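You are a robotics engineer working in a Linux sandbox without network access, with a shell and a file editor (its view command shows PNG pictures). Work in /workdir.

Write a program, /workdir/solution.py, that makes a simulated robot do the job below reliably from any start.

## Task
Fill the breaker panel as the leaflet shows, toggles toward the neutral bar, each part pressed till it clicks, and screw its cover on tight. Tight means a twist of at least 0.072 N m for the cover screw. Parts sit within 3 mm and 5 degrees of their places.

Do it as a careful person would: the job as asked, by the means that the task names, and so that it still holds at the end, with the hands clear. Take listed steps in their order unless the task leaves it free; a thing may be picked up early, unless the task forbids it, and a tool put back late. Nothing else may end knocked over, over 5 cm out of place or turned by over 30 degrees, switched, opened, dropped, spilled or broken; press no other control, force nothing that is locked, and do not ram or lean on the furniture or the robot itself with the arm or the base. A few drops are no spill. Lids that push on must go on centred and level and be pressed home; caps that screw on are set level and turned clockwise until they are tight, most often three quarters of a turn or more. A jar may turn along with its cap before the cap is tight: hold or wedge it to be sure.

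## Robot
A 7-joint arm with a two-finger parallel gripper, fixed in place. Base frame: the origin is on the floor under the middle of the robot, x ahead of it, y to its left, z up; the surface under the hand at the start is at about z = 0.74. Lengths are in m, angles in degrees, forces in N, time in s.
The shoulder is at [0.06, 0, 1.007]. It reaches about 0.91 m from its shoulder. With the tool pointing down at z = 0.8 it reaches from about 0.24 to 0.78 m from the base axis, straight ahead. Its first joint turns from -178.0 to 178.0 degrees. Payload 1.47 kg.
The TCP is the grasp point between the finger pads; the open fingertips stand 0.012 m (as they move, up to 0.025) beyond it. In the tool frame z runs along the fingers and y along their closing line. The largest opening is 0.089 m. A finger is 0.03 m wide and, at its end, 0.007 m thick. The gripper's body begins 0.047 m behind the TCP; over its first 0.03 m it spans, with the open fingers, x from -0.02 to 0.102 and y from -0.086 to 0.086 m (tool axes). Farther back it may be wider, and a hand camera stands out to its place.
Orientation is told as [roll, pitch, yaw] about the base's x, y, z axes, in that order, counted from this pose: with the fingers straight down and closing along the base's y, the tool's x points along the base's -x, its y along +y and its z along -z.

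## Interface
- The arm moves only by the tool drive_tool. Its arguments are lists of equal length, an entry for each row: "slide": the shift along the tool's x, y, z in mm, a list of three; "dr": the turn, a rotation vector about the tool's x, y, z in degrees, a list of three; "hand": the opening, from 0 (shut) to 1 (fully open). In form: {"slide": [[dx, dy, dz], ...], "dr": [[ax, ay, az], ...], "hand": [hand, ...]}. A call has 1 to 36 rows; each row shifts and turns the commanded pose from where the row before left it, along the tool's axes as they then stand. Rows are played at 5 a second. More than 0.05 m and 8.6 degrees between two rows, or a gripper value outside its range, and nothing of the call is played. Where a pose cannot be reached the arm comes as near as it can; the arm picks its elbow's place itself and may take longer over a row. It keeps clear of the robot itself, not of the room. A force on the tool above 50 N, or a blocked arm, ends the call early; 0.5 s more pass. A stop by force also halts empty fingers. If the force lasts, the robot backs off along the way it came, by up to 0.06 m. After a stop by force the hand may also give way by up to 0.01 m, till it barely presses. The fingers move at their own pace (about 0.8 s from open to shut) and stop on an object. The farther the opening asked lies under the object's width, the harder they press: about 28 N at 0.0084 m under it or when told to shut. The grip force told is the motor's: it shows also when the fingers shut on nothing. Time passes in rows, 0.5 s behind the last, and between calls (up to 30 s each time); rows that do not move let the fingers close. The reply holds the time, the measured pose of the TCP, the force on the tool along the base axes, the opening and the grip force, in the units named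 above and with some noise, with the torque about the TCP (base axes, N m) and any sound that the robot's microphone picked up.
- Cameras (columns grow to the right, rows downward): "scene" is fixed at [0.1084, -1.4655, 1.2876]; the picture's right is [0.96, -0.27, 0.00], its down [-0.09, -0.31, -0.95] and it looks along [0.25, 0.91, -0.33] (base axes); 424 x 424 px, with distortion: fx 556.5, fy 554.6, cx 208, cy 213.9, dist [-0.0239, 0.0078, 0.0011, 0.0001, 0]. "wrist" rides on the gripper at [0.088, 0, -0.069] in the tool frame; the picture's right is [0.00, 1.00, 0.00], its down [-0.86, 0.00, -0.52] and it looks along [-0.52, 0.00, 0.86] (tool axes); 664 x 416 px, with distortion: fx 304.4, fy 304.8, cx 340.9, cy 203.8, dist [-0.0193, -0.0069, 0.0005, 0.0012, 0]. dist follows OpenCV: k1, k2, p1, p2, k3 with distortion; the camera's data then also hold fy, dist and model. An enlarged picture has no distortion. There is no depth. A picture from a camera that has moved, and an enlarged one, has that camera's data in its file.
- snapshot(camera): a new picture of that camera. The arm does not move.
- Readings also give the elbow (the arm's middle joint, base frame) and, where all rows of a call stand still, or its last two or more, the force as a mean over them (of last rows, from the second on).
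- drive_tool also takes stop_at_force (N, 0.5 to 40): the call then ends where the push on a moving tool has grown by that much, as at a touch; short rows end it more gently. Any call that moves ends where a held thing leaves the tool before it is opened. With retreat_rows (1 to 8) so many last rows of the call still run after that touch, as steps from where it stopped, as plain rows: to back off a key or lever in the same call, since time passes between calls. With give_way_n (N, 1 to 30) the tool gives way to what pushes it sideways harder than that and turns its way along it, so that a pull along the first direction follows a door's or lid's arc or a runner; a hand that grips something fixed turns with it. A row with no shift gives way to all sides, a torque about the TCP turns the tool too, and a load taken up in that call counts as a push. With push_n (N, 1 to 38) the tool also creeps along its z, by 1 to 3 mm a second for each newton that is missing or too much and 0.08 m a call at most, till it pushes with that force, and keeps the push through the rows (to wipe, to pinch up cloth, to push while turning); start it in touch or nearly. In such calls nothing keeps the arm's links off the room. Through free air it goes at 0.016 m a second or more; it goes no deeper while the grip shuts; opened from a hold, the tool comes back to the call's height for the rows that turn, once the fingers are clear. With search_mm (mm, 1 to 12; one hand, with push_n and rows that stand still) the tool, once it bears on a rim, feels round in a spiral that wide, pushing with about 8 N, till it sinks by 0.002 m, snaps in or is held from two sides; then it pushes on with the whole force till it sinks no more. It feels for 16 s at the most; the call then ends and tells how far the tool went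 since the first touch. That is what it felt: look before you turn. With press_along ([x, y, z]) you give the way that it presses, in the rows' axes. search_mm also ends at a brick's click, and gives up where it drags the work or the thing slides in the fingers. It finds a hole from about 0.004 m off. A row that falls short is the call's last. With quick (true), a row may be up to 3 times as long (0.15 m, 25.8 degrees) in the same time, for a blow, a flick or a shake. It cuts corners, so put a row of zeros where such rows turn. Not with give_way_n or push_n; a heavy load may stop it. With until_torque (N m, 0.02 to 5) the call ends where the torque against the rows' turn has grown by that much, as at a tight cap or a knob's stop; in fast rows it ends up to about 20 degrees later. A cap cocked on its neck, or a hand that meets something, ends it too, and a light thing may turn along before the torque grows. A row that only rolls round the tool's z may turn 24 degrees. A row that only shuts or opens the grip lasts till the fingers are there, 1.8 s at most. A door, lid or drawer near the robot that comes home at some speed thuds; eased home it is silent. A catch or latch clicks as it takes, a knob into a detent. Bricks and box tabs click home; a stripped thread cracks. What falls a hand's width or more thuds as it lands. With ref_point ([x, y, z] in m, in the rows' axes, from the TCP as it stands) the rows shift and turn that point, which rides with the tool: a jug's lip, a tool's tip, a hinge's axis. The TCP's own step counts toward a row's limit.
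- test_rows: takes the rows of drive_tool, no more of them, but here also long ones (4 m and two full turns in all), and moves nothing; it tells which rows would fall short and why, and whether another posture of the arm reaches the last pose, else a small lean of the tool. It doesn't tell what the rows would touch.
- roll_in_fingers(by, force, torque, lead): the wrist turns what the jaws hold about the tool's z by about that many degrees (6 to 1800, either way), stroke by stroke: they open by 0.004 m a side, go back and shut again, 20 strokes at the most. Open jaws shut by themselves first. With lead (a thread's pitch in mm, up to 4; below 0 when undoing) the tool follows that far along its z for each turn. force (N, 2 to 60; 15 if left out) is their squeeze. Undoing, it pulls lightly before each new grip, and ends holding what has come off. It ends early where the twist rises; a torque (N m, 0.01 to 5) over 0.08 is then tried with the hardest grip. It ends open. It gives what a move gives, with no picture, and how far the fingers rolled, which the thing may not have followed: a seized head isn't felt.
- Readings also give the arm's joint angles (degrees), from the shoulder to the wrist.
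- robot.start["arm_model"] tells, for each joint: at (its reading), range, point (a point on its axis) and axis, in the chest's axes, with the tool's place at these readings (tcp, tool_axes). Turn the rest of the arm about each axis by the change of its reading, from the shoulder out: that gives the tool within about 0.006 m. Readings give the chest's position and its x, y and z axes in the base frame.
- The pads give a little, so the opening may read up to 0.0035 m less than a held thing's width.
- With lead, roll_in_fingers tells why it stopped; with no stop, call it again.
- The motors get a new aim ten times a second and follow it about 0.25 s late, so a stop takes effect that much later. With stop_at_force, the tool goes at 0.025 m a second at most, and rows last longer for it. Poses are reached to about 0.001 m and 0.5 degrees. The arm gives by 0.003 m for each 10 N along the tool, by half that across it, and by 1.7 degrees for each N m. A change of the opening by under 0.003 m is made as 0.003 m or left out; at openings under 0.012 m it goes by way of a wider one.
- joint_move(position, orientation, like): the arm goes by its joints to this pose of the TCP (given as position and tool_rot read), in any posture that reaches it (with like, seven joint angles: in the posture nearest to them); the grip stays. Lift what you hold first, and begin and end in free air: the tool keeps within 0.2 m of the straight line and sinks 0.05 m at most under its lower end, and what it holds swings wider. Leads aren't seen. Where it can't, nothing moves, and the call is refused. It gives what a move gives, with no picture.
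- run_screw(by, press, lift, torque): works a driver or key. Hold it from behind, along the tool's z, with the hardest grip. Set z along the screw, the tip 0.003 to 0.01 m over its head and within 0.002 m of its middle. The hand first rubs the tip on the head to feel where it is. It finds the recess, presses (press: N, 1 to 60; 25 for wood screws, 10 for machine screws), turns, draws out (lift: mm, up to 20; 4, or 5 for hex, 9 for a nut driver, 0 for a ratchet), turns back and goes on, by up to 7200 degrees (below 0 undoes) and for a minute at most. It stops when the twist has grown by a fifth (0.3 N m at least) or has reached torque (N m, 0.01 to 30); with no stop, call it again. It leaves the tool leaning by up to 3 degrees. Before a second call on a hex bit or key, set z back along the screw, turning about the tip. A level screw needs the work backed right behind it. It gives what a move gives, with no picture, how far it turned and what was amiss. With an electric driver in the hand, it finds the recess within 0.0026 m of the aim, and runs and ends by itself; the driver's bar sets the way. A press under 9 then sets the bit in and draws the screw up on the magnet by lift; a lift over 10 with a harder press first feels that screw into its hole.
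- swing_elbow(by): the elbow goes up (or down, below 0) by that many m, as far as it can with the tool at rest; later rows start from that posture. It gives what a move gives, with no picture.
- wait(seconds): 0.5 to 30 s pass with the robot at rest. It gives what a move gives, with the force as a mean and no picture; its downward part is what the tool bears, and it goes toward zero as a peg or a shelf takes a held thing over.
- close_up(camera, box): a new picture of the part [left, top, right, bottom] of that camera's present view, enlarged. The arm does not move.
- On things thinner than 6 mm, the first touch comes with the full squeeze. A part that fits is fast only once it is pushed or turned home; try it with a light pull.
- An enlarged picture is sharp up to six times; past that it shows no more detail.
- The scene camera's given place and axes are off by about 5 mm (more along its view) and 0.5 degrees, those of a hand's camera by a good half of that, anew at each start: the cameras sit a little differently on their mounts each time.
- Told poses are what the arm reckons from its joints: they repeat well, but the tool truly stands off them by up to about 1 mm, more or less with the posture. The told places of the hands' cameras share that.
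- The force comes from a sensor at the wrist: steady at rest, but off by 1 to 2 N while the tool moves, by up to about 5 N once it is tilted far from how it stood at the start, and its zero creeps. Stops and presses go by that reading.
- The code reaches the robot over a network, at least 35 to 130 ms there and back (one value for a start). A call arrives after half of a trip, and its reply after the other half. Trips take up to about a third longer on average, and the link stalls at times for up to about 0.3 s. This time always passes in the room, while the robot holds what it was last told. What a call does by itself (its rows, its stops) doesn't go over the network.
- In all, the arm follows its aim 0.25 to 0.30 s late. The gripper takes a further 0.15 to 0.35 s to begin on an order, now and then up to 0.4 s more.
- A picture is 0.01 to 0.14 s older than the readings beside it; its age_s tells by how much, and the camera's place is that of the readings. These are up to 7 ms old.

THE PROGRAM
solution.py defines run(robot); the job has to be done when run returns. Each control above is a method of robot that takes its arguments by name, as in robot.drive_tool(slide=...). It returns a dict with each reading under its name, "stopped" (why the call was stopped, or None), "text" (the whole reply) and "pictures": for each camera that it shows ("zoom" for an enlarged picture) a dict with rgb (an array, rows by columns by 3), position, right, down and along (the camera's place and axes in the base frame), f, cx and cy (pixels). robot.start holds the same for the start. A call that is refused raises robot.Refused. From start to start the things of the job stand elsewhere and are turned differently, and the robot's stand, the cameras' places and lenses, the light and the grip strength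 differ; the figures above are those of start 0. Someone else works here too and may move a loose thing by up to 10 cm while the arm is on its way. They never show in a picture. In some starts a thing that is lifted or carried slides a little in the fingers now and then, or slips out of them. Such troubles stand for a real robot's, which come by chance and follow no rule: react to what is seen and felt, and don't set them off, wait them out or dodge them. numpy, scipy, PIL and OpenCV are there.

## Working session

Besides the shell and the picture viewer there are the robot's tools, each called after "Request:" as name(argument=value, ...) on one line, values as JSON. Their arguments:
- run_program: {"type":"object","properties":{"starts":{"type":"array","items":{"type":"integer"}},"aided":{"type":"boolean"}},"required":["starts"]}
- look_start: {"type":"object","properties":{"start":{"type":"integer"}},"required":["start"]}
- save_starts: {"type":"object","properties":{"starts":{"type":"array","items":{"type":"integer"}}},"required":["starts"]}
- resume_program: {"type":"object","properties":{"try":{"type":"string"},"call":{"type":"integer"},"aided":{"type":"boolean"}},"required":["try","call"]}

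Start 0 reads:
clock: 0.0
position: [0.395, 0.0717, 1.0533]
tool_rot: [0.0, 0.0, -0.1]
force: [0.0, 0.0, 0.0]
moment: [0.0, 0.0, 0.0]
grip_width: 0.0888
grip_force: 0.2
joint angles: [69.5, -39.4, -41.6, 126.8, -25.1, 85.3, -142.7]
elbow: [0.0379, -0.158, 1.2582]
chest position: [-0.0001, 0.0, 1.007]
chest axes: [[1.0, 0.0, 0.0], [0.0, 1.0, 0.0], [0.0, 0.0, 1.0]]
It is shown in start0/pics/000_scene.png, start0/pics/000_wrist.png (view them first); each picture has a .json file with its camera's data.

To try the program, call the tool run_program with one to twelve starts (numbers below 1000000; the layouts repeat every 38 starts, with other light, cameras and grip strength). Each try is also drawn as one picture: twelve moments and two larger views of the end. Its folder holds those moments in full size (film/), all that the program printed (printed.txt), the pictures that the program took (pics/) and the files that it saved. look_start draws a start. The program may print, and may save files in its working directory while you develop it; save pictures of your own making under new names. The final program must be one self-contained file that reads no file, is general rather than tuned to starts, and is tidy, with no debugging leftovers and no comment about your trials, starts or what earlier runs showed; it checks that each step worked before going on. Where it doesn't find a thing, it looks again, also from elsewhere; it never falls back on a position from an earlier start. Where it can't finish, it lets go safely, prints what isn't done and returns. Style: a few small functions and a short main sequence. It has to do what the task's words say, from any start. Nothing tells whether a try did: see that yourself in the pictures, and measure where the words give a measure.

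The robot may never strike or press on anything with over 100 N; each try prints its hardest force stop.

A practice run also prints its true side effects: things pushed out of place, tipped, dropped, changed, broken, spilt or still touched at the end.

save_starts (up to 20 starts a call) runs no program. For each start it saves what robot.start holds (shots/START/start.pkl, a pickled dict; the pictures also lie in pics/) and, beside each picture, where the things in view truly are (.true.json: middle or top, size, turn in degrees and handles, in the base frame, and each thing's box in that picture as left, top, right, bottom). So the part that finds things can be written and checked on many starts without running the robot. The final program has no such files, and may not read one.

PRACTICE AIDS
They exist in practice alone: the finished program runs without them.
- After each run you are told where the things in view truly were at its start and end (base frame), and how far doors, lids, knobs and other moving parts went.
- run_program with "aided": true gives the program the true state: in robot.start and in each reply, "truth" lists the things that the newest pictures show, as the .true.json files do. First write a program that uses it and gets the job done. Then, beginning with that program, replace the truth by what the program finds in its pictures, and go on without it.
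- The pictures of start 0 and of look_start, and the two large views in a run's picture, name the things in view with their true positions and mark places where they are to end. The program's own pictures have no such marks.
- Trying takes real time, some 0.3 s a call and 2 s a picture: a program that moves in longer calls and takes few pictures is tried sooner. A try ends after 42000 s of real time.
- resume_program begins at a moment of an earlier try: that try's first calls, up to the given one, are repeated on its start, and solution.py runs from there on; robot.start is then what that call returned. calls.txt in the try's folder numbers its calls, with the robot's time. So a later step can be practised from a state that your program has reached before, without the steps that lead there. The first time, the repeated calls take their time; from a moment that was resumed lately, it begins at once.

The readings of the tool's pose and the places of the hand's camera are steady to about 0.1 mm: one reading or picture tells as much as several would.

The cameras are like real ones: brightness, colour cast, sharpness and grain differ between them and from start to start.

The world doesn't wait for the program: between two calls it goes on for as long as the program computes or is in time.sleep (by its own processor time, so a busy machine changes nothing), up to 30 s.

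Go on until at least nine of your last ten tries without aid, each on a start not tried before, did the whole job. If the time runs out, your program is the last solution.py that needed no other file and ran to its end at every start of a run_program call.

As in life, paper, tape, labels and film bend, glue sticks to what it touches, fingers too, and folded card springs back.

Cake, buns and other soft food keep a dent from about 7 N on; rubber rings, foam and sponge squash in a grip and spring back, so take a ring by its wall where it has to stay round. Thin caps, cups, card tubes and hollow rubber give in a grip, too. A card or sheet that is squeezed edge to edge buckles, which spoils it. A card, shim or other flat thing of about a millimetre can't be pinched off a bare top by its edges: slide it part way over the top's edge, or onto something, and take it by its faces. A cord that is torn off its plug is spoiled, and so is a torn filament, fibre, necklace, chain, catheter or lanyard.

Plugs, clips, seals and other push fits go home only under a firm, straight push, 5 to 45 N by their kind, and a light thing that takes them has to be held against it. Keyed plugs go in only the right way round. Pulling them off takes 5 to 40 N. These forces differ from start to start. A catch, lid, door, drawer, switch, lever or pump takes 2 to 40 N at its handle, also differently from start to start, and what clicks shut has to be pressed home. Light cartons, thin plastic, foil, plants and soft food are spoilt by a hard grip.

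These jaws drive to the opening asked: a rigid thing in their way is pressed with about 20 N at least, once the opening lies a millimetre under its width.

```bash
cd /workdir; ls -laR . | head -50; for f in start0/pics/*.json; do echo $f; cat $f; echo; done; nproc; free -g; python3 -V
```

```text
.:
total 16
drwxr-xr-x  4 agent agent 4096 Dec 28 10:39 .
drwxr-xr-x 22 root  root  4096 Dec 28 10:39 ..
drwxr-xr-x  2 agent agent 4096 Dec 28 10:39 pics
drwxr-xr-x  3 agent agent 4096 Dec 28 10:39 start0

./pics:
total 8
drwxr-xr-x 2 agent agent 4096 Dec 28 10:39 .
drwxr-xr-x 4 agent agent 4096 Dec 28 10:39 ..

./start0:
total 12
drwxr-xr-x 3 agent agent 4096 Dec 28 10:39 .
drwxr-xr-x 4 agent agent 4096 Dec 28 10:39 ..
drwxr-xr-x 2 agent agent 4096 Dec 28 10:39 pics

./start0/pics:
total 676
drwxr-xr-x 2 agent agent   4096 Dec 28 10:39 .
drwxr-xr-x 3 agent agent   4096 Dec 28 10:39 ..
-rw-r--r-- 1 agent agent    277 Jan  1  1970 000_scene.json
-rw-r--r-- 1 agent agent 259931 Jan  1  1970 000_scene.png
-rw-r--r-- 1 agent agent    276 Jan  1  1970 000_wrist.json
-rw-r--r-- 1 agent agent 413308 Jan  1  1970 000_wrist.png
start0/pics/000_scene.json
{"position": [0.1084, -1.4655, 1.2876], "right": [0.9633, -0.2686, 0.0], "down": [-0.0875, -0.3139, -0.9454], "along": [0.2539, 0.9107, -0.3259], "f": 556.5, "cx": 208.0, "cy": 213.9, "fy": 554.6, "dist": [-0.0239, 0.0078, 0.0011, 0.0001, 0], "model": "radial", "age_s": 0.097}
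start0/pics/000_wrist.json
{"position": [0.3075, 0.0718, 1.1224], "right": [0.0009, 1.0, -0.0011], "down": [0.8562, -0.0002, 0.5166], "along": [0.5166, -0.0014, -0.8562], "f": 304.4, "cx": 340.9, "cy": 203.8, "fy": 304.8, "dist": [-0.0193, -0.0069, 0.0005, 0.0012, 0], "model": "radial", "age_s": 0.112}
2
               total        used        free      shared  buff/cache   available
Mem:               3           0           3           0           0           3
Swap:              0           0           0
Python 3.13.15
```

View /workdir/start0/pics/000_scene.png

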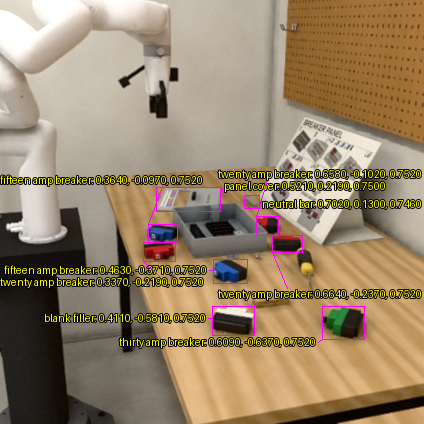

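View /workdir/start0/pics/000_wrist.png

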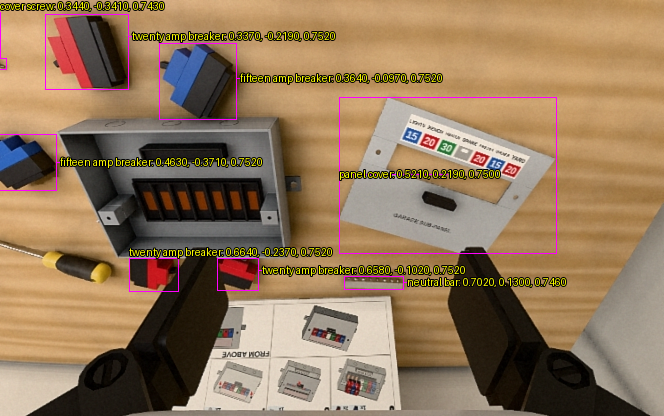

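Request:
save_starts(starts=[0,1,2,3,4,5,6,7,8,9,10,11,12,13,14,15,16,17,18,19])

```text
shots/0: start.pkl, pics/000_scene.true.json, pics/000_wrist.true.json
shots/1: start.pkl, pics/000_scene.true.json, pics/000_wrist.true.json
shots/2: start.pkl, pics/000_scene.true.json, pics/000_wrist.true.json
shots/3: start.pkl, pics/000_scene.true.json, pics/000_wrist.true.json
shots/4: start.pkl, pics/000_scene.true.json, pics/000_wrist.true.json
shots/5: start.pkl, pics/000_scene.true.json, pics/000_wrist.true.json
shots/6: start.pkl, pics/000_scene.true.json, pics/000_wrist.true.json
shots/7: start.pkl, pics/000_scene.true.json, pics/000_wrist.true.json
shots/8: start.pkl, pics/000_scene.true.json, pics/000_wrist.true.json
shots/9: start.pkl, pics/000_scene.true.json, pics/000_wrist.true.json
shots/10: start.pkl, pics/000_scene.true.json, pics/000_wrist.true.json
shots/11: start.pkl, pics/000_scene.true.json, pics/000_wrist.true.json
shots/12: start.pkl, pics/000_scene.true.json, pics/000_wrist.true.json
shots/13: start.pkl, pics/000_scene.true.json, pics/000_wrist.true.json
shots/14: start.pkl, pics/000_scene.true.json, pics/000_wrist.true.json
shots/15: start.pkl, pics/000_scene.true.json, pics/000_wrist.true.json
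shots/16: start.pkl, pics/000_scene.true.json, pics/000_wrist.true.json
shots/17: start.pkl, pics/000_scene.true.json, pics/000_wrist.true.json
shots/18: start.pkl, pics/000_scene.true.json, pics/000_wrist.true.json
shots/19: start.pkl, pics/000_scene.true.json, pics/000_wrist.true.json
```

Request:
look_start(start=1)

```text
clock: 0.0
position: [0.4531, 0.0948, 1.0169]
tool_rot: [0.0, 0.0, 0.0]
force: [0.0, 0.0, 0.0]
moment: [0.0, 0.0, 0.0]
grip_width: 0.0888
grip_force: 0.0
joint angles: [56.0, -18.3, -37.5, 123.2, -11.6, 71.8, -156.4]
elbow: [0.057, -0.0609, 1.298]
chest position: [0.0001, 0.0001, 1.0069]
chest axes: [[1.0, -0.0002, 0.0], [0.0002, 1.0, 0.0], [0.0, 0.0, 1.0]]
pictures: runs/002_start1/pics/000_scene.png, runs/002_start1/pics/000_wrist.png
```

```bash
cd /workdir; cat shots/0/pics/000_scene.true.json; echo; cat shots/0/pics/000_wrist.true.json; echo; python3 -c "
import pickle
s=pickle.load(open('shots/0/start.pkl','rb'))
for k,v in s.items():
    if k=='pictures':
        for c,p in v.items(): print(c,{a:(b.shape if hasattr(b,'shape') and a=='rgb' else b) for a,b in p.items()})
    else: print(k,v)
"; pip list 2>/dev/null
```

```text
{"time_s": 0.0, "things": [{"name": "panel cover", "centre": [0.521, 0.219, 0.75], "size": [0.25, 0.19, 0.021], "yaw": 71.0, "tilt": 0, "foot_top_z": [0.74, 0.761], "box": [156, 187, 220, 211]}, {"name": "fifteen amp breaker", "centre": [0.463, -0.371, 0.752], "size": [0.025, 0.072, 0.072], "yaw": 20.0, "tilt": 90, "foot_top_z": [0.74, 0.765], "box": [213, 259, 247, 283]}, {"name": "twenty amp breaker", "centre": [0.658, -0.102, 0.752], "size": [0.025, 0.072, 0.072], "yaw": -25.0, "tilt": 90, "foot_top_z": [0.74, 0.765], "box": [256, 216, 278, 235]}, {"name": "thirty amp breaker", "centre": [0.609, -0.637, 0.752], "size":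 [0.025, 0.072, 0.072], "yaw": -41.0, "tilt": 90, "foot_top_z": [0.74, 0.765], "box": [322, 306, 364, 339]}, {"name": "blank filler", "centre": [0.411, -0.581, 0.752], "size": [0.025, 0.072, 0.061], "yaw": -123.0, "tilt": 90, "foot_top_z": [0.74, 0.765], "box": [212, 306, 254, 335]}, {"name": "twenty amp breaker", "centre": [0.337, -0.219, 0.752], "size": [0.025, 0.072, 0.072], "yaw": 91.0, "tilt": 90, "foot_top_z": [0.74, 0.765], "box": [143, 242, 175, 261]}, {"name": "fifteen amp breaker", "centre": [0.364, -0.097, 0.752], "size": [0.025, 0.072, 0.072], "yaw": 52.0, "tilt": 90, "foot_top_z": [0.74, 0.765], "box": [148, 224, 177, 242]}, {"name": "twenty amp breaker", "centre": [0.664, -0.237, 0.752], "size": [0.025, 0.072, 0.072], "yaw": -109.0, "tilt": 90, "foot_top_z": [0.74, 0.765], "box": [272, 235, 302, 252]}, {"name": "neutral bar", "centre": [0.702, 0.13, 0.746], "size": [0.1, 0.012, 0.016], "yaw": -94.0, "tilt": 90, "foot_top_z": [0.74, 0.752], "box": [244, 195, 259, 208]}, {"name": "cover screw", "centre": [0.344, -0.341, 0.743], "size": [0.009, 0.009, 0.018], "yaw": 116.0, "tilt": 80, "foot_top_z": [0.736, 0.751]}]}
{"time_s": 0.0, "things": [{"name": "panel cover", "centre": [0.521, 0.219, 0.75], "size": [0.25, 0.19, 0.021], "yaw": 71.0, "tilt": 0, "foot_top_z": [0.74, 0.761], "box": [339, 97, 556, 253]}, {"name": "fifteen amp breaker", "centre": [0.463, -0.371, 0.752], "size": [0.025, 0.072, 0.072], "yaw": 20.0, "tilt": 90, "foot_top_z": [0.74, 0.765], "box": [-12, 134, 56, 190]}, {"name": "twenty amp breaker", "centre": [0.658, -0.102, 0.752], "size": [0.025, 0.072, 0.072], "yaw": -25.0, "tilt": 90, "foot_top_z": [0.74, 0.765], "box": [217, 258, 258, 290]}, {"name": "thirty amp breaker", "centre": [0.609, -0.637, 0.752], "size": [0.025, 0.072, 0.072], "yaw":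 -41.0, "tilt": 90, "foot_top_z": [0.74, 0.765]}, {"name": "blank filler", "centre": [0.411, -0.581, 0.752], "size": [0.025, 0.072, 0.061], "yaw": -123.0, "tilt": 90, "foot_top_z": [0.74, 0.765]}, {"name": "twenty amp breaker", "centre": [0.337, -0.219, 0.752], "size": [0.025, 0.072, 0.072], "yaw": 91.0, "tilt": 90, "foot_top_z": [0.74, 0.765], "box": [45, 14, 128, 89]}, {"name": "fifteen amp breaker", "centre": [0.364, -0.097, 0.752], "size": [0.025, 0.072, 0.072], "yaw": 52.0, "tilt": 90, "foot_top_z": [0.74, 0.765], "box": [159, 43, 236, 119]}, {"name": "twenty amp breaker", "centre": [0.664, -0.237, 0.752], "size": [0.025, 0.072, 0.072], "yaw": -109.0, "tilt": 90, "foot_top_z": [0.74, 0.765], "box": [129, 258, 178, 291]}, {"name": "neutral bar", "centre": [0.702, 0.13, 0.746], "size": [0.1, 0.012, 0.016], "yaw": -94.0, "tilt": 90, "foot_top_z": [0.74, 0.752], "box": [344, 276, 403, 289]}, {"name": "cover screw", "centre": [0.344, -0.341, 0.743], "size": [0.009, 0.009, 0.018], "yaw": 116.0, "tilt": 80, "foot_top_z": [0.736, 0.751], "box": [-9, 58, 6, 69]}]}
stopped None
text clock: 0.0
position: [0.395, 0.0717, 1.0533]
tool_rot: [0.0, 0.0, -0.1]
force: [0.0, 0.0, 0.0]
moment: [0.0, 0.0, 0.0]
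grip_width: 0.0888
grip_force: 0.2
joint angles: [69.5, -39.4, -41.6, 126.8, -25.1, 85.3, -142.7]
elbow: [0.0379, -0.158, 1.2582]
chest position: [-0.0001, 0.0, 1.007]
chest axes: [[1.0, 0.0, 0.0], [0.0, 1.0, 0.0], [0.0, 0.0, 1.0]]
clock 0.0
position [0.395, 0.0717, 1.0533]
tool_rot [0.0, 0.0, -0.1]
force [0.0, 0.0, 0.0]
moment [0.0, 0.0, 0.0]
grip_width 0.0888
grip_force 0.2
joint angles [69.5, -39.4, -41.6, 126.8, -25.1, 85.3, -142.7]
elbow [0.0379, -0.158, 1.2582]
chest position [-0.0001, 0.0, 1.007]
chest axes [[1.0, 0.0, 0.0], [0.0, 1.0, 0.0], [0.0, 0.0, 1.0]]
scene {'position': array([ 0.1084, -1.4655,  1.2876]), 'right': array([ 0.9633, -0.2686,  0.    ]), 'down': array([-0.0875, -0.3139, -0.9454]), 'along': array([ 0.2539,  0.9107, -0.3259]), 'f': 556.5, 'cx': 208.0, 'cy': 213.9, 'fy': 554.6, 'dist': array([-0.0239,  0.0078,  0.0011,  0.0001,  0.    ]), 'model': 'radial', 'age_s': 0.097, 'rgb': (424, 424, 3)}
wrist {'position': array([0.3075, 0.0718, 1.1224]), 'right': array([ 9.0e-04,  1.0e+00, -1.1e-03]), 'down': array([ 8.562e-01, -2.000e-04,  5.166e-01]), 'along': array([ 0.5166, -0.0014, -0.8562]), 'f': 304.4, 'cx': 340.9, 'cy': 203.8, 'fy': 304.8, 'dist': array([-0.0193, -0.0069,  0.0005,  0.0012,  0.    ]), 'model': 'radial', 'age_s': 0.112, 'rgb': (416, 664, 3)}
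arm_model {'at': [69.49, -39.42, -41.62, 126.77, -25.05, 85.28, -142.72], 'range': [[-175.0, 175.0], [-116.0, 118.0], [-175.0, 175.0], [-3.0, 181.0], [-175.0, 175.0], [-95.0, 178.0], [-175.0, 175.0]], 'point': [[0.06, 0.0, 0.0], [0.06, 0.0, 0.0], [-0.0052, -0.1742, 0.2264], [0.0381, -0.1581, 0.2513], [0.3344, 0.0258, 0.2931], [0.3344, 0.0258, 0.2931], [0.3949, 0.0717, 0.1961]], 'axis': [[0.0, 0.0, 1.0], [-0.9366, 0.3504, 0.0], [-0.2225, -0.5947, 0.7726], [-0.5203, 0.7426, 0.4218], [0.7937, 0.6028, -0.0822], [-0.6049, 0.7963, -0.0003], [0.0002, -0.0002, -1.0]], 'slides': [False, False, False, False, False, False, False], 'tcp': [0.3949, 0.0717, 0.0463], 'tool_axes': [[-1.0, 0.001, -0.0002], [0.001, 1.0, -0.0002], [0.0002, -0.0002, -1.0]]}
```

View /workdir/runs/002_start1/pics/000_scene.png

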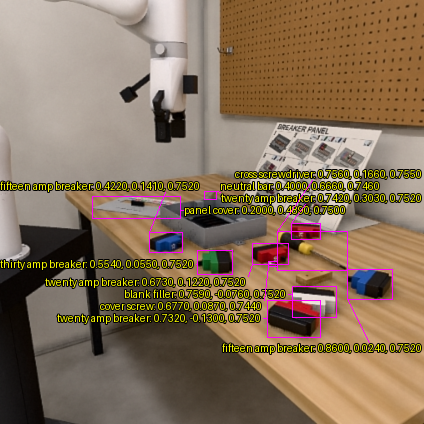

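View /workdir/runs/002_start1/pics/000_wrist.png

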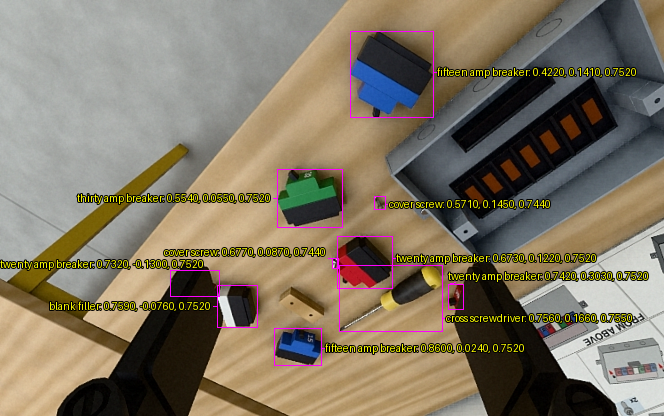

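```bash
cd /workdir; python3 -c "
import json,glob
for s in range(20):
    seen={}
    for c in ('scene','wrist'):
        for t in json.load(open(f'shots/{s}/pics/000_{c}.true.json'))['things']:
            seen[(t['name'],tuple(t['centre']))]=t
    print('---',s)
    for k,t in sorted(seen.items()):
        print('  ',t['name'],t['centre'],t['size'],t['yaw'],t['tilt'],{a:b for a,b in t.items() if a not in ('name','centre','size','yaw','tilt','box','foot_top_z')})
" | head -150
python3 -c "
from PIL import Image
for c,n,(w,h) in (('scene',5,(424,424)),('wrist',3,(664,416))):
  for part in range(2):
    m=Image.new('RGB',(w*n,h*((10+n-1)//n)))
    for i in range(10):
        m.paste(Image.open(f'shots/{part*10+i}/pics/000_{c}.png'),((i%n)*w,(i//n)*h))
    m.save(f'/tmp/m_{c}{part}.png')
"
```

```text
--- 0
   blank filler [0.411, -0.581, 0.752] [0.025, 0.072, 0.061] -123.0 90 {}
   cover screw [0.344, -0.341, 0.743] [0.009, 0.009, 0.018] 116.0 80 {}
   fifteen amp breaker [0.364, -0.097, 0.752] [0.025, 0.072, 0.072] 52.0 90 {}
   fifteen amp breaker [0.463, -0.371, 0.752] [0.025, 0.072, 0.072] 20.0 90 {}
   neutral bar [0.702, 0.13, 0.746] [0.1, 0.012, 0.016] -94.0 90 {}
   panel cover [0.521, 0.219, 0.75] [0.25, 0.19, 0.021] 71.0 0 {}
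   thirty amp breaker [0.609, -0.637, 0.752] [0.025, 0.072, 0.072] -41.0 90 {}
   twenty amp breaker [0.337, -0.219, 0.752] [0.025, 0.072, 0.072] 91.0 90 {}
   twenty amp breaker [0.658, -0.102, 0.752] [0.025, 0.072, 0.072] -25.0 90 {}
   twenty amp breaker [0.664, -0.237, 0.752] [0.025, 0.072, 0.072] -109.0 90 {}
--- 1
   blank filler [0.759, -0.076, 0.752] [0.025, 0.072, 0.061] 90.0 90 {}
   cover screw [0.571, 0.145, 0.744] [0.009, 0.009, 0.018] -149.0 79 {}
   cover screw [0.677, 0.087, 0.744] [0.009, 0.009, 0.018] 24.0 79 {}
   cross screwdriver [0.756, 0.166, 0.755] [0.204, 0.034, 0.031] -44.0 0 {'handles': [[0.715, 0.205, 0.755]]}
   fifteen amp breaker [0.422, 0.141, 0.752] [0.025, 0.072, 0.072] 152.0 90 {}
   fifteen amp breaker [0.86, 0.024, 0.752] [0.025, 0.072, 0.072] -24.0 90 {}
   neutral bar [0.4, 0.666, 0.746] [0.1, 0.012, 0.016] -92.0 90 {}
   panel cover [0.2, 0.489, 0.75] [0.25, 0.19, 0.021] -12.0 0 {}
   thirty amp breaker [0.554, 0.055, 0.752] [0.025, 0.072, 0.072] 17.0 90 {}
   twenty amp breaker [0.673, 0.122, 0.752] [0.025, 0.072, 0.072] 129.0 90 {}
   twenty amp breaker [0.732, -0.13, 0.752] [0.025, 0.072, 0.072] -110.0 90 {}
   twenty amp breaker [0.742, 0.303, 0.752] [0.025, 0.072, 0.072] 89.0 90 {}
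--- 2
   blank filler [0.458, -0.201, 0.77] [0.025, 0.072, 0.061] 46.0 0 {}
   cover screw [0.333, -0.362, 0.743] [0.009, 0.009, 0.018] -30.0 80 {}
   cover screw [0.461, -0.372, 0.744] [0.009, 0.009, 0.018] -117.0 79 {}
   fifteen amp breaker [0.287, -0.185, 0.752] [0.025, 0.072, 0.072] 10.0 90 {}
   fifteen amp breaker [0.365, -0.279, 0.752] [0.025, 0.072, 0.072] 67.0 90 {}
   neutral bar [0.825, -0.078, 0.746] [0.1, 0.012, 0.016] -63.0 90 {}
   panel cover [0.745, 0.141, 0.75] [0.25, 0.19, 0.021] -50.0 0 {}
   thirty amp breaker [0.241, -0.302, 0.752] [0.025, 0.072, 0.072] -50.0 90 {}
   twenty amp breaker [0.169, -0.393, 0.752] [0.025, 0.072, 0.072] -6.0 90 {}
   twenty amp breaker [0.386, -0.098, 0.752] [0.025, 0.072, 0.072] 84.0 90 {}
   twenty amp breaker [0.666, -0.282, 0.752] [0.025, 0.072, 0.072] 42.0 90 {}
--- 3
   blank filler [0.268, 0.324, 0.77] [0.025, 0.072, 0.061] 42.0 0 {}
   cover screw [0.473, 0.208, 0.743] [0.009, 0.009, 0.018] -79.0 80 {}
   cover screw [0.529, 0.178, 0.743] [0.009, 0.009, 0.018] 45.0 80 {}
   fifteen amp breaker [0.488, 0.514, 0.752] [0.025, 0.072, 0.072] 9.0 90 {}
   fifteen amp breaker [0.516, 0.14, 0.752] [0.025, 0.072, 0.072] -121.0 90 {}
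   neutral bar [0.312, 0.673, 0.746] [0.1, 0.012, 0.016] -41.0 90 {}
   panel cover [0.084, 0.614, 0.75] [0.25, 0.19, 0.021] 137.0 0 {}
   thirty amp breaker [0.554, 0.277, 0.752] [0.025, 0.072, 0.072] -174.0 90 {}
   twenty amp breaker [0.322, 0.209, 0.752] [0.025, 0.072, 0.072] 89.0 90 {}
   twenty amp breaker [0.403, 0.256, 0.752] [0.025, 0.072, 0.072] -61.0 90 {}
   twenty amp breaker [0.737, 0.12, 0.752] [0.025, 0.072, 0.072] -153.0 90 {}
--- 4
   blank filler [0.508, -0.543, 0.752] [0.025, 0.072, 0.061] 108.0 90 {}
   breaker panel leaflet [0.78, -0.008, 0.873] [0.42, 0.193, 0.265] -94.0 0 {}
   cover screw [0.27, -0.262, 0.743] [0.009, 0.009, 0.018] 159.0 80 {}
   cover screw [0.528, -0.189, 0.747] [0.009, 0.009, 0.018] -66.0 80 {}
   cross screwdriver [0.615, -0.336, 0.755] [0.204, 0.034, 0.031] -86.0 0 {'handles': [[0.611, -0.279, 0.755]]}
   fifteen amp breaker [0.413, -0.287, 0.752] [0.025, 0.072, 0.072] -85.0 90 {}
   fifteen amp breaker [0.63, -0.523, 0.752] [0.025, 0.072, 0.072] -77.0 90 {}
   neutral bar [0.586, 0.107, 0.746] [0.1, 0.012, 0.016] 112.0 90 {}
   panel cover [0.448, 0.37, 0.75] [0.25, 0.19, 0.021] 30.0 0 {}
   thirty amp breaker [0.294, -0.152, 0.752] [0.025, 0.072, 0.072] -11.0 90 {}
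   twenty amp breaker [0.29, -0.027, 0.752] [0.025, 0.072, 0.072] -16.0 90 {}
   twenty amp breaker [0.296, -0.435, 0.752] [0.025, 0.072, 0.072] -75.0 90 {}
   twenty amp breaker [0.61, -0.168, 0.752] [0.025, 0.072, 0.072] 14.0 90 {}
--- 5
   blank filler [0.806, 0.069, 0.752] [0.025, 0.072, 0.061] -48.0 90 {}
   cover screw [0.469, 0.17, 0.743] [0.009, 0.009, 0.018] 135.0 80 {}
   cover screw [0.633, 0.229, 0.744] [0.009, 0.009, 0.018] 144.0 79 {}
   fifteen amp breaker [0.549, 0.451, 0.752] [0.025, 0.072, 0.072] 97.0 90 {}
   fifteen amp breaker [0.552, 0.091, 0.752] [0.025, 0.072, 0.072] 100.0 90 {}
   neutral bar [0.326, 0.645, 0.746] [0.1, 0.012, 0.016] -75.0 90 {}
   panel cover [0.162, 0.515, 0.75] [0.25, 0.19, 0.021] -29.0 0 {}
   thirty amp breaker [0.686, -0.014, 0.752] [0.025, 0.072, 0.072] -44.0 90 {}
   twenty amp breaker [0.305, 0.185, 0.752] [0.025, 0.072, 0.072] -175.0 90 {}
   twenty amp breaker [0.393, 0.112, 0.752] [0.025, 0.072, 0.072] 62.0 90 {}
   twenty amp breaker [0.603, -0.074, 0.752] [0.025, 0.072, 0.072] 117.0 90 {}
--- 6
   blank filler [0.547, -0.42, 0.752] [0.025, 0.072, 0.061] 32.0 90 {}
   cover screw [0.555, -0.292, 0.743] [0.009, 0.009, 0.018] -171.0 80 {}
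   cover screw [0.662, -0.254, 0.743] [0.009, 0.009, 0.018] 114.0 80 {}
   fifteen amp breaker [0.375, -0.416, 0.752] [0.025, 0.072, 0.072] -5.0 90 {}
   fifteen amp breaker [0.407, -0.555, 0.752] [0.025, 0.072, 0.072] -77.0 90 {}
   neutral bar [0.663, 0.274, 0.746] [0.1, 0.012, 0.016] -136.0 90 {}
   panel cover [0.439, 0.248, 0.75] [0.25, 0.19, 0.021] 138.0 0 {}
   thirty amp breaker [0.372, -0.112, 0.776] [0.025, 0.072, 0.072] 165.0 0 {}
   twenty amp breaker [0.326, -0.276, 0.752] [0.025, 0.072, 0.072] -173.0 90 {}
   twenty amp breaker [0.446, -0.307, 0.752] [0.025, 0.072, 0.072] 154.0 90 {}
   twenty amp breaker [0.599, -0.589, 0.752] [0.025, 0.072, 0.072] 16.0 90 {}
--- 7
   blank filler [0.707, 0.003, 0.752] [0.025, 0.072, 0.061] 59.0 90 {}
   cover screw [0.526, 0.301, 0.743] [0.009, 0.009, 0.018] -28.0 80 {}
   cover screw [0.674, 0.097, 0.743] [0.009, 0.009, 0.018] -124.0 80 {}
   cross screwdriver [0.666, 0.322, 0.755] [0.204, 0.034, 0.031] -51.0 0 {'handles': [[0.63, 0.366, 0.755]]}
   fifteen amp breaker [0.505, 0.017, 0.752] [0.025, 0.072, 0.072] 15.0 90 {}
   fifteen amp breaker [0.824, 0.152, 0.752] [0.025, 0.072, 0.072] -114.0 90 {}
   neutral bar [0.424, 0.602, 0.746] [0.1, 0.012, 0.016] -22.0 90 {}
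   panel cover [0.135, 0.647, 0.75] [0.25, 0.19, 0.021] 169.0 0 {}
   thirty amp breaker [0.467, 0.209, 0.752] [0.025, 0.072, 0.072] -151.0 90 {}
   twenty amp breaker [0.243, 0.31, 0.752] [0.025, 0.072, 0.072] -161.0 90 {}
   twenty amp breaker [0.412, 0.105, 0.752] [0.025, 0.072, 0.072] 114.0 90 {}
   twenty amp breaker [0.536, 0.14, 0.752] [0.025, 0.072, 0.072] 137.0 90 {}
--- 8
   blank filler [0.379, -0.16, 0.752] [0.025, 0.072, 0.061] -158.0 90 {}
   cover screw [0.462, -0.186, 0.743] [0.009, 0.009, 0.018] -84.0 80 {}
   cover screw [0.493, -0.034, 0.748] [0.009, 0.009, 0.018] -26.0 88 {}
   cross screwdriver [0.672, -0.338, 0.755] [0.204, 0.034, 0.031] -88.0 0 {'handles': [[0.67, -0.282, 0.755]]}
   fifteen amp breaker [0.332, -0.064, 0.752] [0.025, 0.072, 0.072] 2.0 90 {}
   fifteen amp breaker [0.675, -0.058, 0.752] [0.025, 0.072, 0.072] -27.0 90 {}
   neutral bar [0.592, 0.169, 0.746] [0.1, 0.012, 0.016] 154.0 90 {}
   panel cover [0.659, 0.361, 0.75] [0.25, 0.19, 0.021] -82.0 0 {}
   thirty amp breaker [0.381, -0.473, 0.752] [0.025, 0.072, 0.072] 62.0 90 {}
   twenty amp breaker [0.322, -0.317, 0.752] [0.025, 0.072, 0.072] 14.0 90 {}
   twenty amp breaker [0.356, 0.048, 0.776] [0.025, 0.072, 0.072] -153.0 0 {}
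   twenty amp breaker [0.483, -0.324, 0.752] [0.025, 0.072, 0.072] -13.0 90 {}
--- 9
   blank filler [0.493, -0.224, 0.77] [0.025, 0.072, 0.061] -93.0 0 {}
   cover screw [0.352, -0.196, 0.743] [0.009, 0.009, 0.018] -169.0 80 {}
   cover screw [0.659, -0.231, 0.744] [0.009, 0.009, 0.018] -164.0 79 {}
   fifteen amp breaker [0.33, -0.081, 0.752] [0.025, 0.072, 0.072] 108.0 90 {}
   fifteen amp breaker [0.624, -0.488, 0.752] [0.025, 0.072, 0.072] 89.0 90 {}
   neutral bar [0.656, 0.196, 0.746] [0.1, 0.012, 0.016] -163.0 90 {}
   panel cover [0.453, 0.23, 0.75] [0.25, 0.19, 0.021] -179.0 0 {}
   thirty amp breaker [0.401, -0.44, 0.752] [0.025, 0.072, 0.072] 23.0 90 {}
   twenty amp breaker [0.334, -0.432, 0.752] [0.025, 0.072, 0.072] 103.0 90 {}
   twenty amp breaker [0.347, 0.041, 0.752] [0.025, 0.072, 0.072] 47.0 90 {}
   twenty amp breaker [0.671, -0.021, 0.752] [0.025, 0.072, 0.072] -144.0 90 {}
--- 10
   blank filler [0.374, -0.296, 0.752] [0.025, 0.072, 0.061] -58.0 90 {}
   cover screw [0.346, -0.383, 0.743] [0.009, 0.009, 0.018] 73.0 80 {}
   cover screw [0.59, -0.361, 0.743] [0.009, 0.009, 0.018] 151.0 80 {}
   cross screwdriver [0.617, -0.219, 0.755] [0.204, 0.034, 0.031] -88.0 0 {'handles': [[0.614, -0.162, 0.755]]}
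   fifteen amp breaker [0.289, 0.042, 0.752] [0.025, 0.072, 0.072] 108.0 90 {}
   fifteen amp breaker [0.478, -0.291, 0.752] [0.025, 0.072, 0.072] -13.0 90 {}
   neutral bar [0.616, 0.162, 0.746] [0.1, 0.012, 0.016] 55.0 90 {}
   panel cover [0.517, 0.369, 0.75] [0.25, 0.19, 0.021] -96.0 0 {}
   thirty amp breaker [0.385, -0.448, 0.752] [0.025, 0.072, 0.072] 100.0 90 {}
   twenty amp breaker [0.265, -0.262, 0.752] [0.025, 0.072, 0.072] -70.0 90 {}
   twenty amp breaker [0.271, -0.102, 0.752] [0.025, 0.072, 0.072] 157.0 90 {}
   twenty amp breaker [0.455, -0.187, 0.752] [0.025, 0.072, 0.072] 57.0 90 {}
--- 11
   blank filler [0.362, -0.118, 0.752] [0.025, 0.072, 0.061] 47.0 90 {}
   cover screw [0.297, -0.016, 0.743] [0.009, 0.009, 0.018] 175.0 80 {}
   cover screw [0.594, -0.315, 0.743] [0.009, 0.009, 0.018] 4.0 80 {}
   fifteen amp breaker [0.366, 0.129, 0.752] [0.025, 0.072, 0.072] -116.0 90 {}
   fifteen amp breaker [0.432, -0.271, 0.752] [0.025, 0.072, 0.072] 16.0 90 {}
   neutral bar [0.632, 0.23, 0.746] [0.1, 0.012, 0.016] -139.0 90 {}
   panel cover [0.458, 0.433, 0.75] [0.25, 0.19, 0.021] 109.0 0 {}
   thirty amp breaker [0.449, -0.497, 0.752] [0.025, 0.072, 0.072] 148.0 90 {}
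   twenty amp breaker [0.319, -0.287, 0.752] [0.025, 0.072, 0.072] 103.0 90 {}
   twenty amp breaker [0.57, -0.486, 0.752] [0.025, 0.072, 0.072] 151.0 90 {}
   twenty amp breaker [0.658, 0.005, 0.752] [0.025, 0.072, 0.072] -170.0 90 {}
--- 12Exception ignored on flushing sys.stdout:
BrokenPipeError: [Errno 32] Broken pipe
```

```bash
cd /workdir; cat > solution.py <<'E'
def run(robot):
    r=robot.close_up(camera="scene", box=[265,110,375,240])
    print(r["text"]); print({k:(v if k!='rgb' else v.shape) for k,v in r["pictures"]["zoom"].items()})
    r=robot.close_up(camera="scene", box=[160,170,290,280])
    r=robot.close_up(camera="wrist", box=[160,290,410,416])
    r=robot.close_up(camera="wrist", box=[50,100,310,270])
    r=robot.close_up(camera="wrist", box=[335,90,560,295])
    r=robot.close_up(camera="wrist", box=[30,0,250,130])
    print(r["text"]); print({k:(v if k!='rgb' else v.shape) for k,v in r["pictures"]["zoom"].items()})
    print(r.keys())
    print(robot.start.get("truth"))
    print([a for a in dir(robot) if not a.startswith('_')])
E
```

```text
(no output)
```

Request:
run_program(starts=[0], aided=true)

```text
start 0: the program ran to its end; ended at 1 s after 6 calls; force stops 0; side effects: none; picture: runs/003_start0/film.png
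truly, at the start (base frame, m): panel cover middle [0.521, 0.219, 0.75], turned 71.0 degrees; fifteen amp breaker middle [0.463, -0.371, 0.752], turned 20.0 degrees; twenty amp breaker middle [0.658, -0.102, 0.752], turned -25.0 degrees; thirty amp breaker middle [0.609, -0.637, 0.752], turned -41.0 degrees; blank filler middle [0.411, -0.581, 0.752], turned -123.0 degrees; twenty amp breaker middle [0.337, -0.219, 0.752], turned 91.0 degrees; fifteen amp breaker middle [0.364, -0.097, 0.752], turned 52.0 degrees; twenty amp breaker middle [0.664, -0.237, 0.752], turned -109.0 degrees; neutral bar middle [0.702, 0.13, 0.746], turned -94.0 degrees; cover screw middle [0.344, -0.341, 0.743], turned 116.0 degrees
truly, at the end (base frame, m): panel cover middle [0.521, 0.219, 0.75], turned 71.0 degrees; fifteen amp breaker middle [0.463, -0.371, 0.752], turned 20.0 degrees; twenty amp breaker middle [0.658, -0.102, 0.752], turned -25.0 degrees; thirty amp breaker middle [0.609, -0.637, 0.752], turned -41.0 degrees; blank filler middle [0.411, -0.581, 0.752], turned -123.0 degrees; twenty amp breaker middle [0.337, -0.219, 0.752], turned 91.0 degrees; fifteen amp breaker middle [0.364, -0.097, 0.752], turned 52.0 degrees; twenty amp breaker middle [0.664, -0.237, 0.752], turned -109.0 degrees; neutral bar middle [0.702, 0.13, 0.746], turned -94.0 degrees; cover screw middle [0.344, -0.341, 0.743], turned 116.0 degrees
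3.24 times; it has an f, cx and cy of its own
{'position': array([ 0.1084, -1.4655,  1.2876]), 'right': array([ 0.9633, -0.2686,  0.    ]), 'down': array([-0.0875, -0.3139, -0.9454]), 'along': array([ 0.2539,  0.9107, -0.3259]), 'f': 1803.4, 'cx': -152.0, 'cy': 339.0, 'age_s': 0.101, 'rgb': (424, 424, 3)}
2.79 times; it has an f, cx and cy of its own
{'position': array([0.3075, 0.0718, 1.1224]), 'right': array([ 8.0e-04,  1.0e+00, -1.4e-03]), 'down': array([8.563e-01, 1.000e-04, 5.165e-01]), 'along': array([ 0.5165, -0.0016, -0.8563]), 'f': 848.1, 'cx': 918.4, 'cy': 611.0, 'age_s': 0.104, 'rgb': (415, 664, 3)}
dict_keys(['stopped', 'text', '2.79 times; it has an f, cx and cy of its own', 'truth', 'pictures'])
[{'name': 'panel cover', 'centre': [0.521, 0.219, 0.75], 'size': [0.25, 0.19, 0.021], 'yaw': 71.0, 'tilt': 0, 'foot_top_z': [0.74, 0.761]}, {'name': 'fifteen amp breaker', 'centre': [0.463, -0.371, 0.752], 'size': [0.025, 0.072, 0.072], 'yaw': 20.0, 'tilt': 90, 'foot_top_z': [0.74, 0.765]}, {'name': 'twenty amp breaker', 'centre': [0.658, -0.102, 0.752], 'size': [0.025, 0.072, 0.072], 'yaw': -25.0, 'tilt': 90, 'foot_top_z': [0.74, 0.765]}, {'name': 'thirty amp breaker', 'centre': [0.609, -0.637, 0.752], 'size': [0.025, 0.072, 0.072], 'yaw': -41.0, 'tilt': 90, 'foot_top_z': [0.74, 0.765]}, {'name': 'blank filler', 'centre': [0.411, -0.581, 0.752], 'size': [0.025, 0.072, 0.061], 'yaw': -123.0, 'tilt': 90, 'foot_top_z': [0.74, 0.765]}, {'name': 'twenty amp breaker', 'centre': [0.337, -0.219, 0.752], 'size': [0.025, 0.072, 0.072], 'yaw': 91.0, 'tilt': 90, 'foot_top_z': [0.74, 0.765]}, {'name': 'fifteen amp breaker', 'centre': [0.364, -0.097, 0.752], 'size': [0.025, 0.072, 0.072], 'yaw': 52.0, 'tilt': 90, 'foot_top_z': [0.74, 0.765]}, {'name': 'twenty amp breaker', 'centre':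 [0.664, -0.237, 0.752], 'size': [0.025, 0.072, 0.072], 'yaw': -109.0, 'tilt': 90, 'foot_top_z': [0.74, 0.765]}, {'name': 'neutral bar', 'centre': [0.702, 0.13, 0.746], 'size': [0.1, 0.012, 0.016], 'yaw': -94.0, 'tilt': 90, 'foot_top_z': [0.74, 0.752]}, {'name': 'cover screw', 'centre': [0.344, -0.341, 0.743], 'size': [0.009, 0.009, 0.018], 'yaw': 116.0, 'tilt': 80, 'foot_top_z': [0.736, 0.751]}]
['Refused', 'start']
```

```bash
cd /workdir; ls -R runs/003_start0; cat runs/003_start0/calls.txt
```

```text
runs/003_start0:
calls.txt
film
film.png
pics
printed.txt
solution.py

runs/003_start0/film:
00_0s.png
01_0s.png
02_0s.png
03_0s.png
04_0s.png
05_0s.png
06_1s.png
07_1s.png
08_1s.png
09_1s.png
10_1s.png
11_1s.png

runs/003_start0/pics:
000_scene.json
000_scene.png
000_wrist.json
000_wrist.png
001_zoom.json
001_zoom.png
002_zoom.json
002_zoom.png
003_zoom.json
003_zoom.png
004_zoom.json
004_zoom.png
005_zoom.json
005_zoom.png
006_zoom.json
006_zoom.png
1 0.1 s close_up
2 0.1 s close_up
3 0.2 s close_up
4 0.3 s close_up
5 0.4 s close_up
6 0.5 s close_up
```

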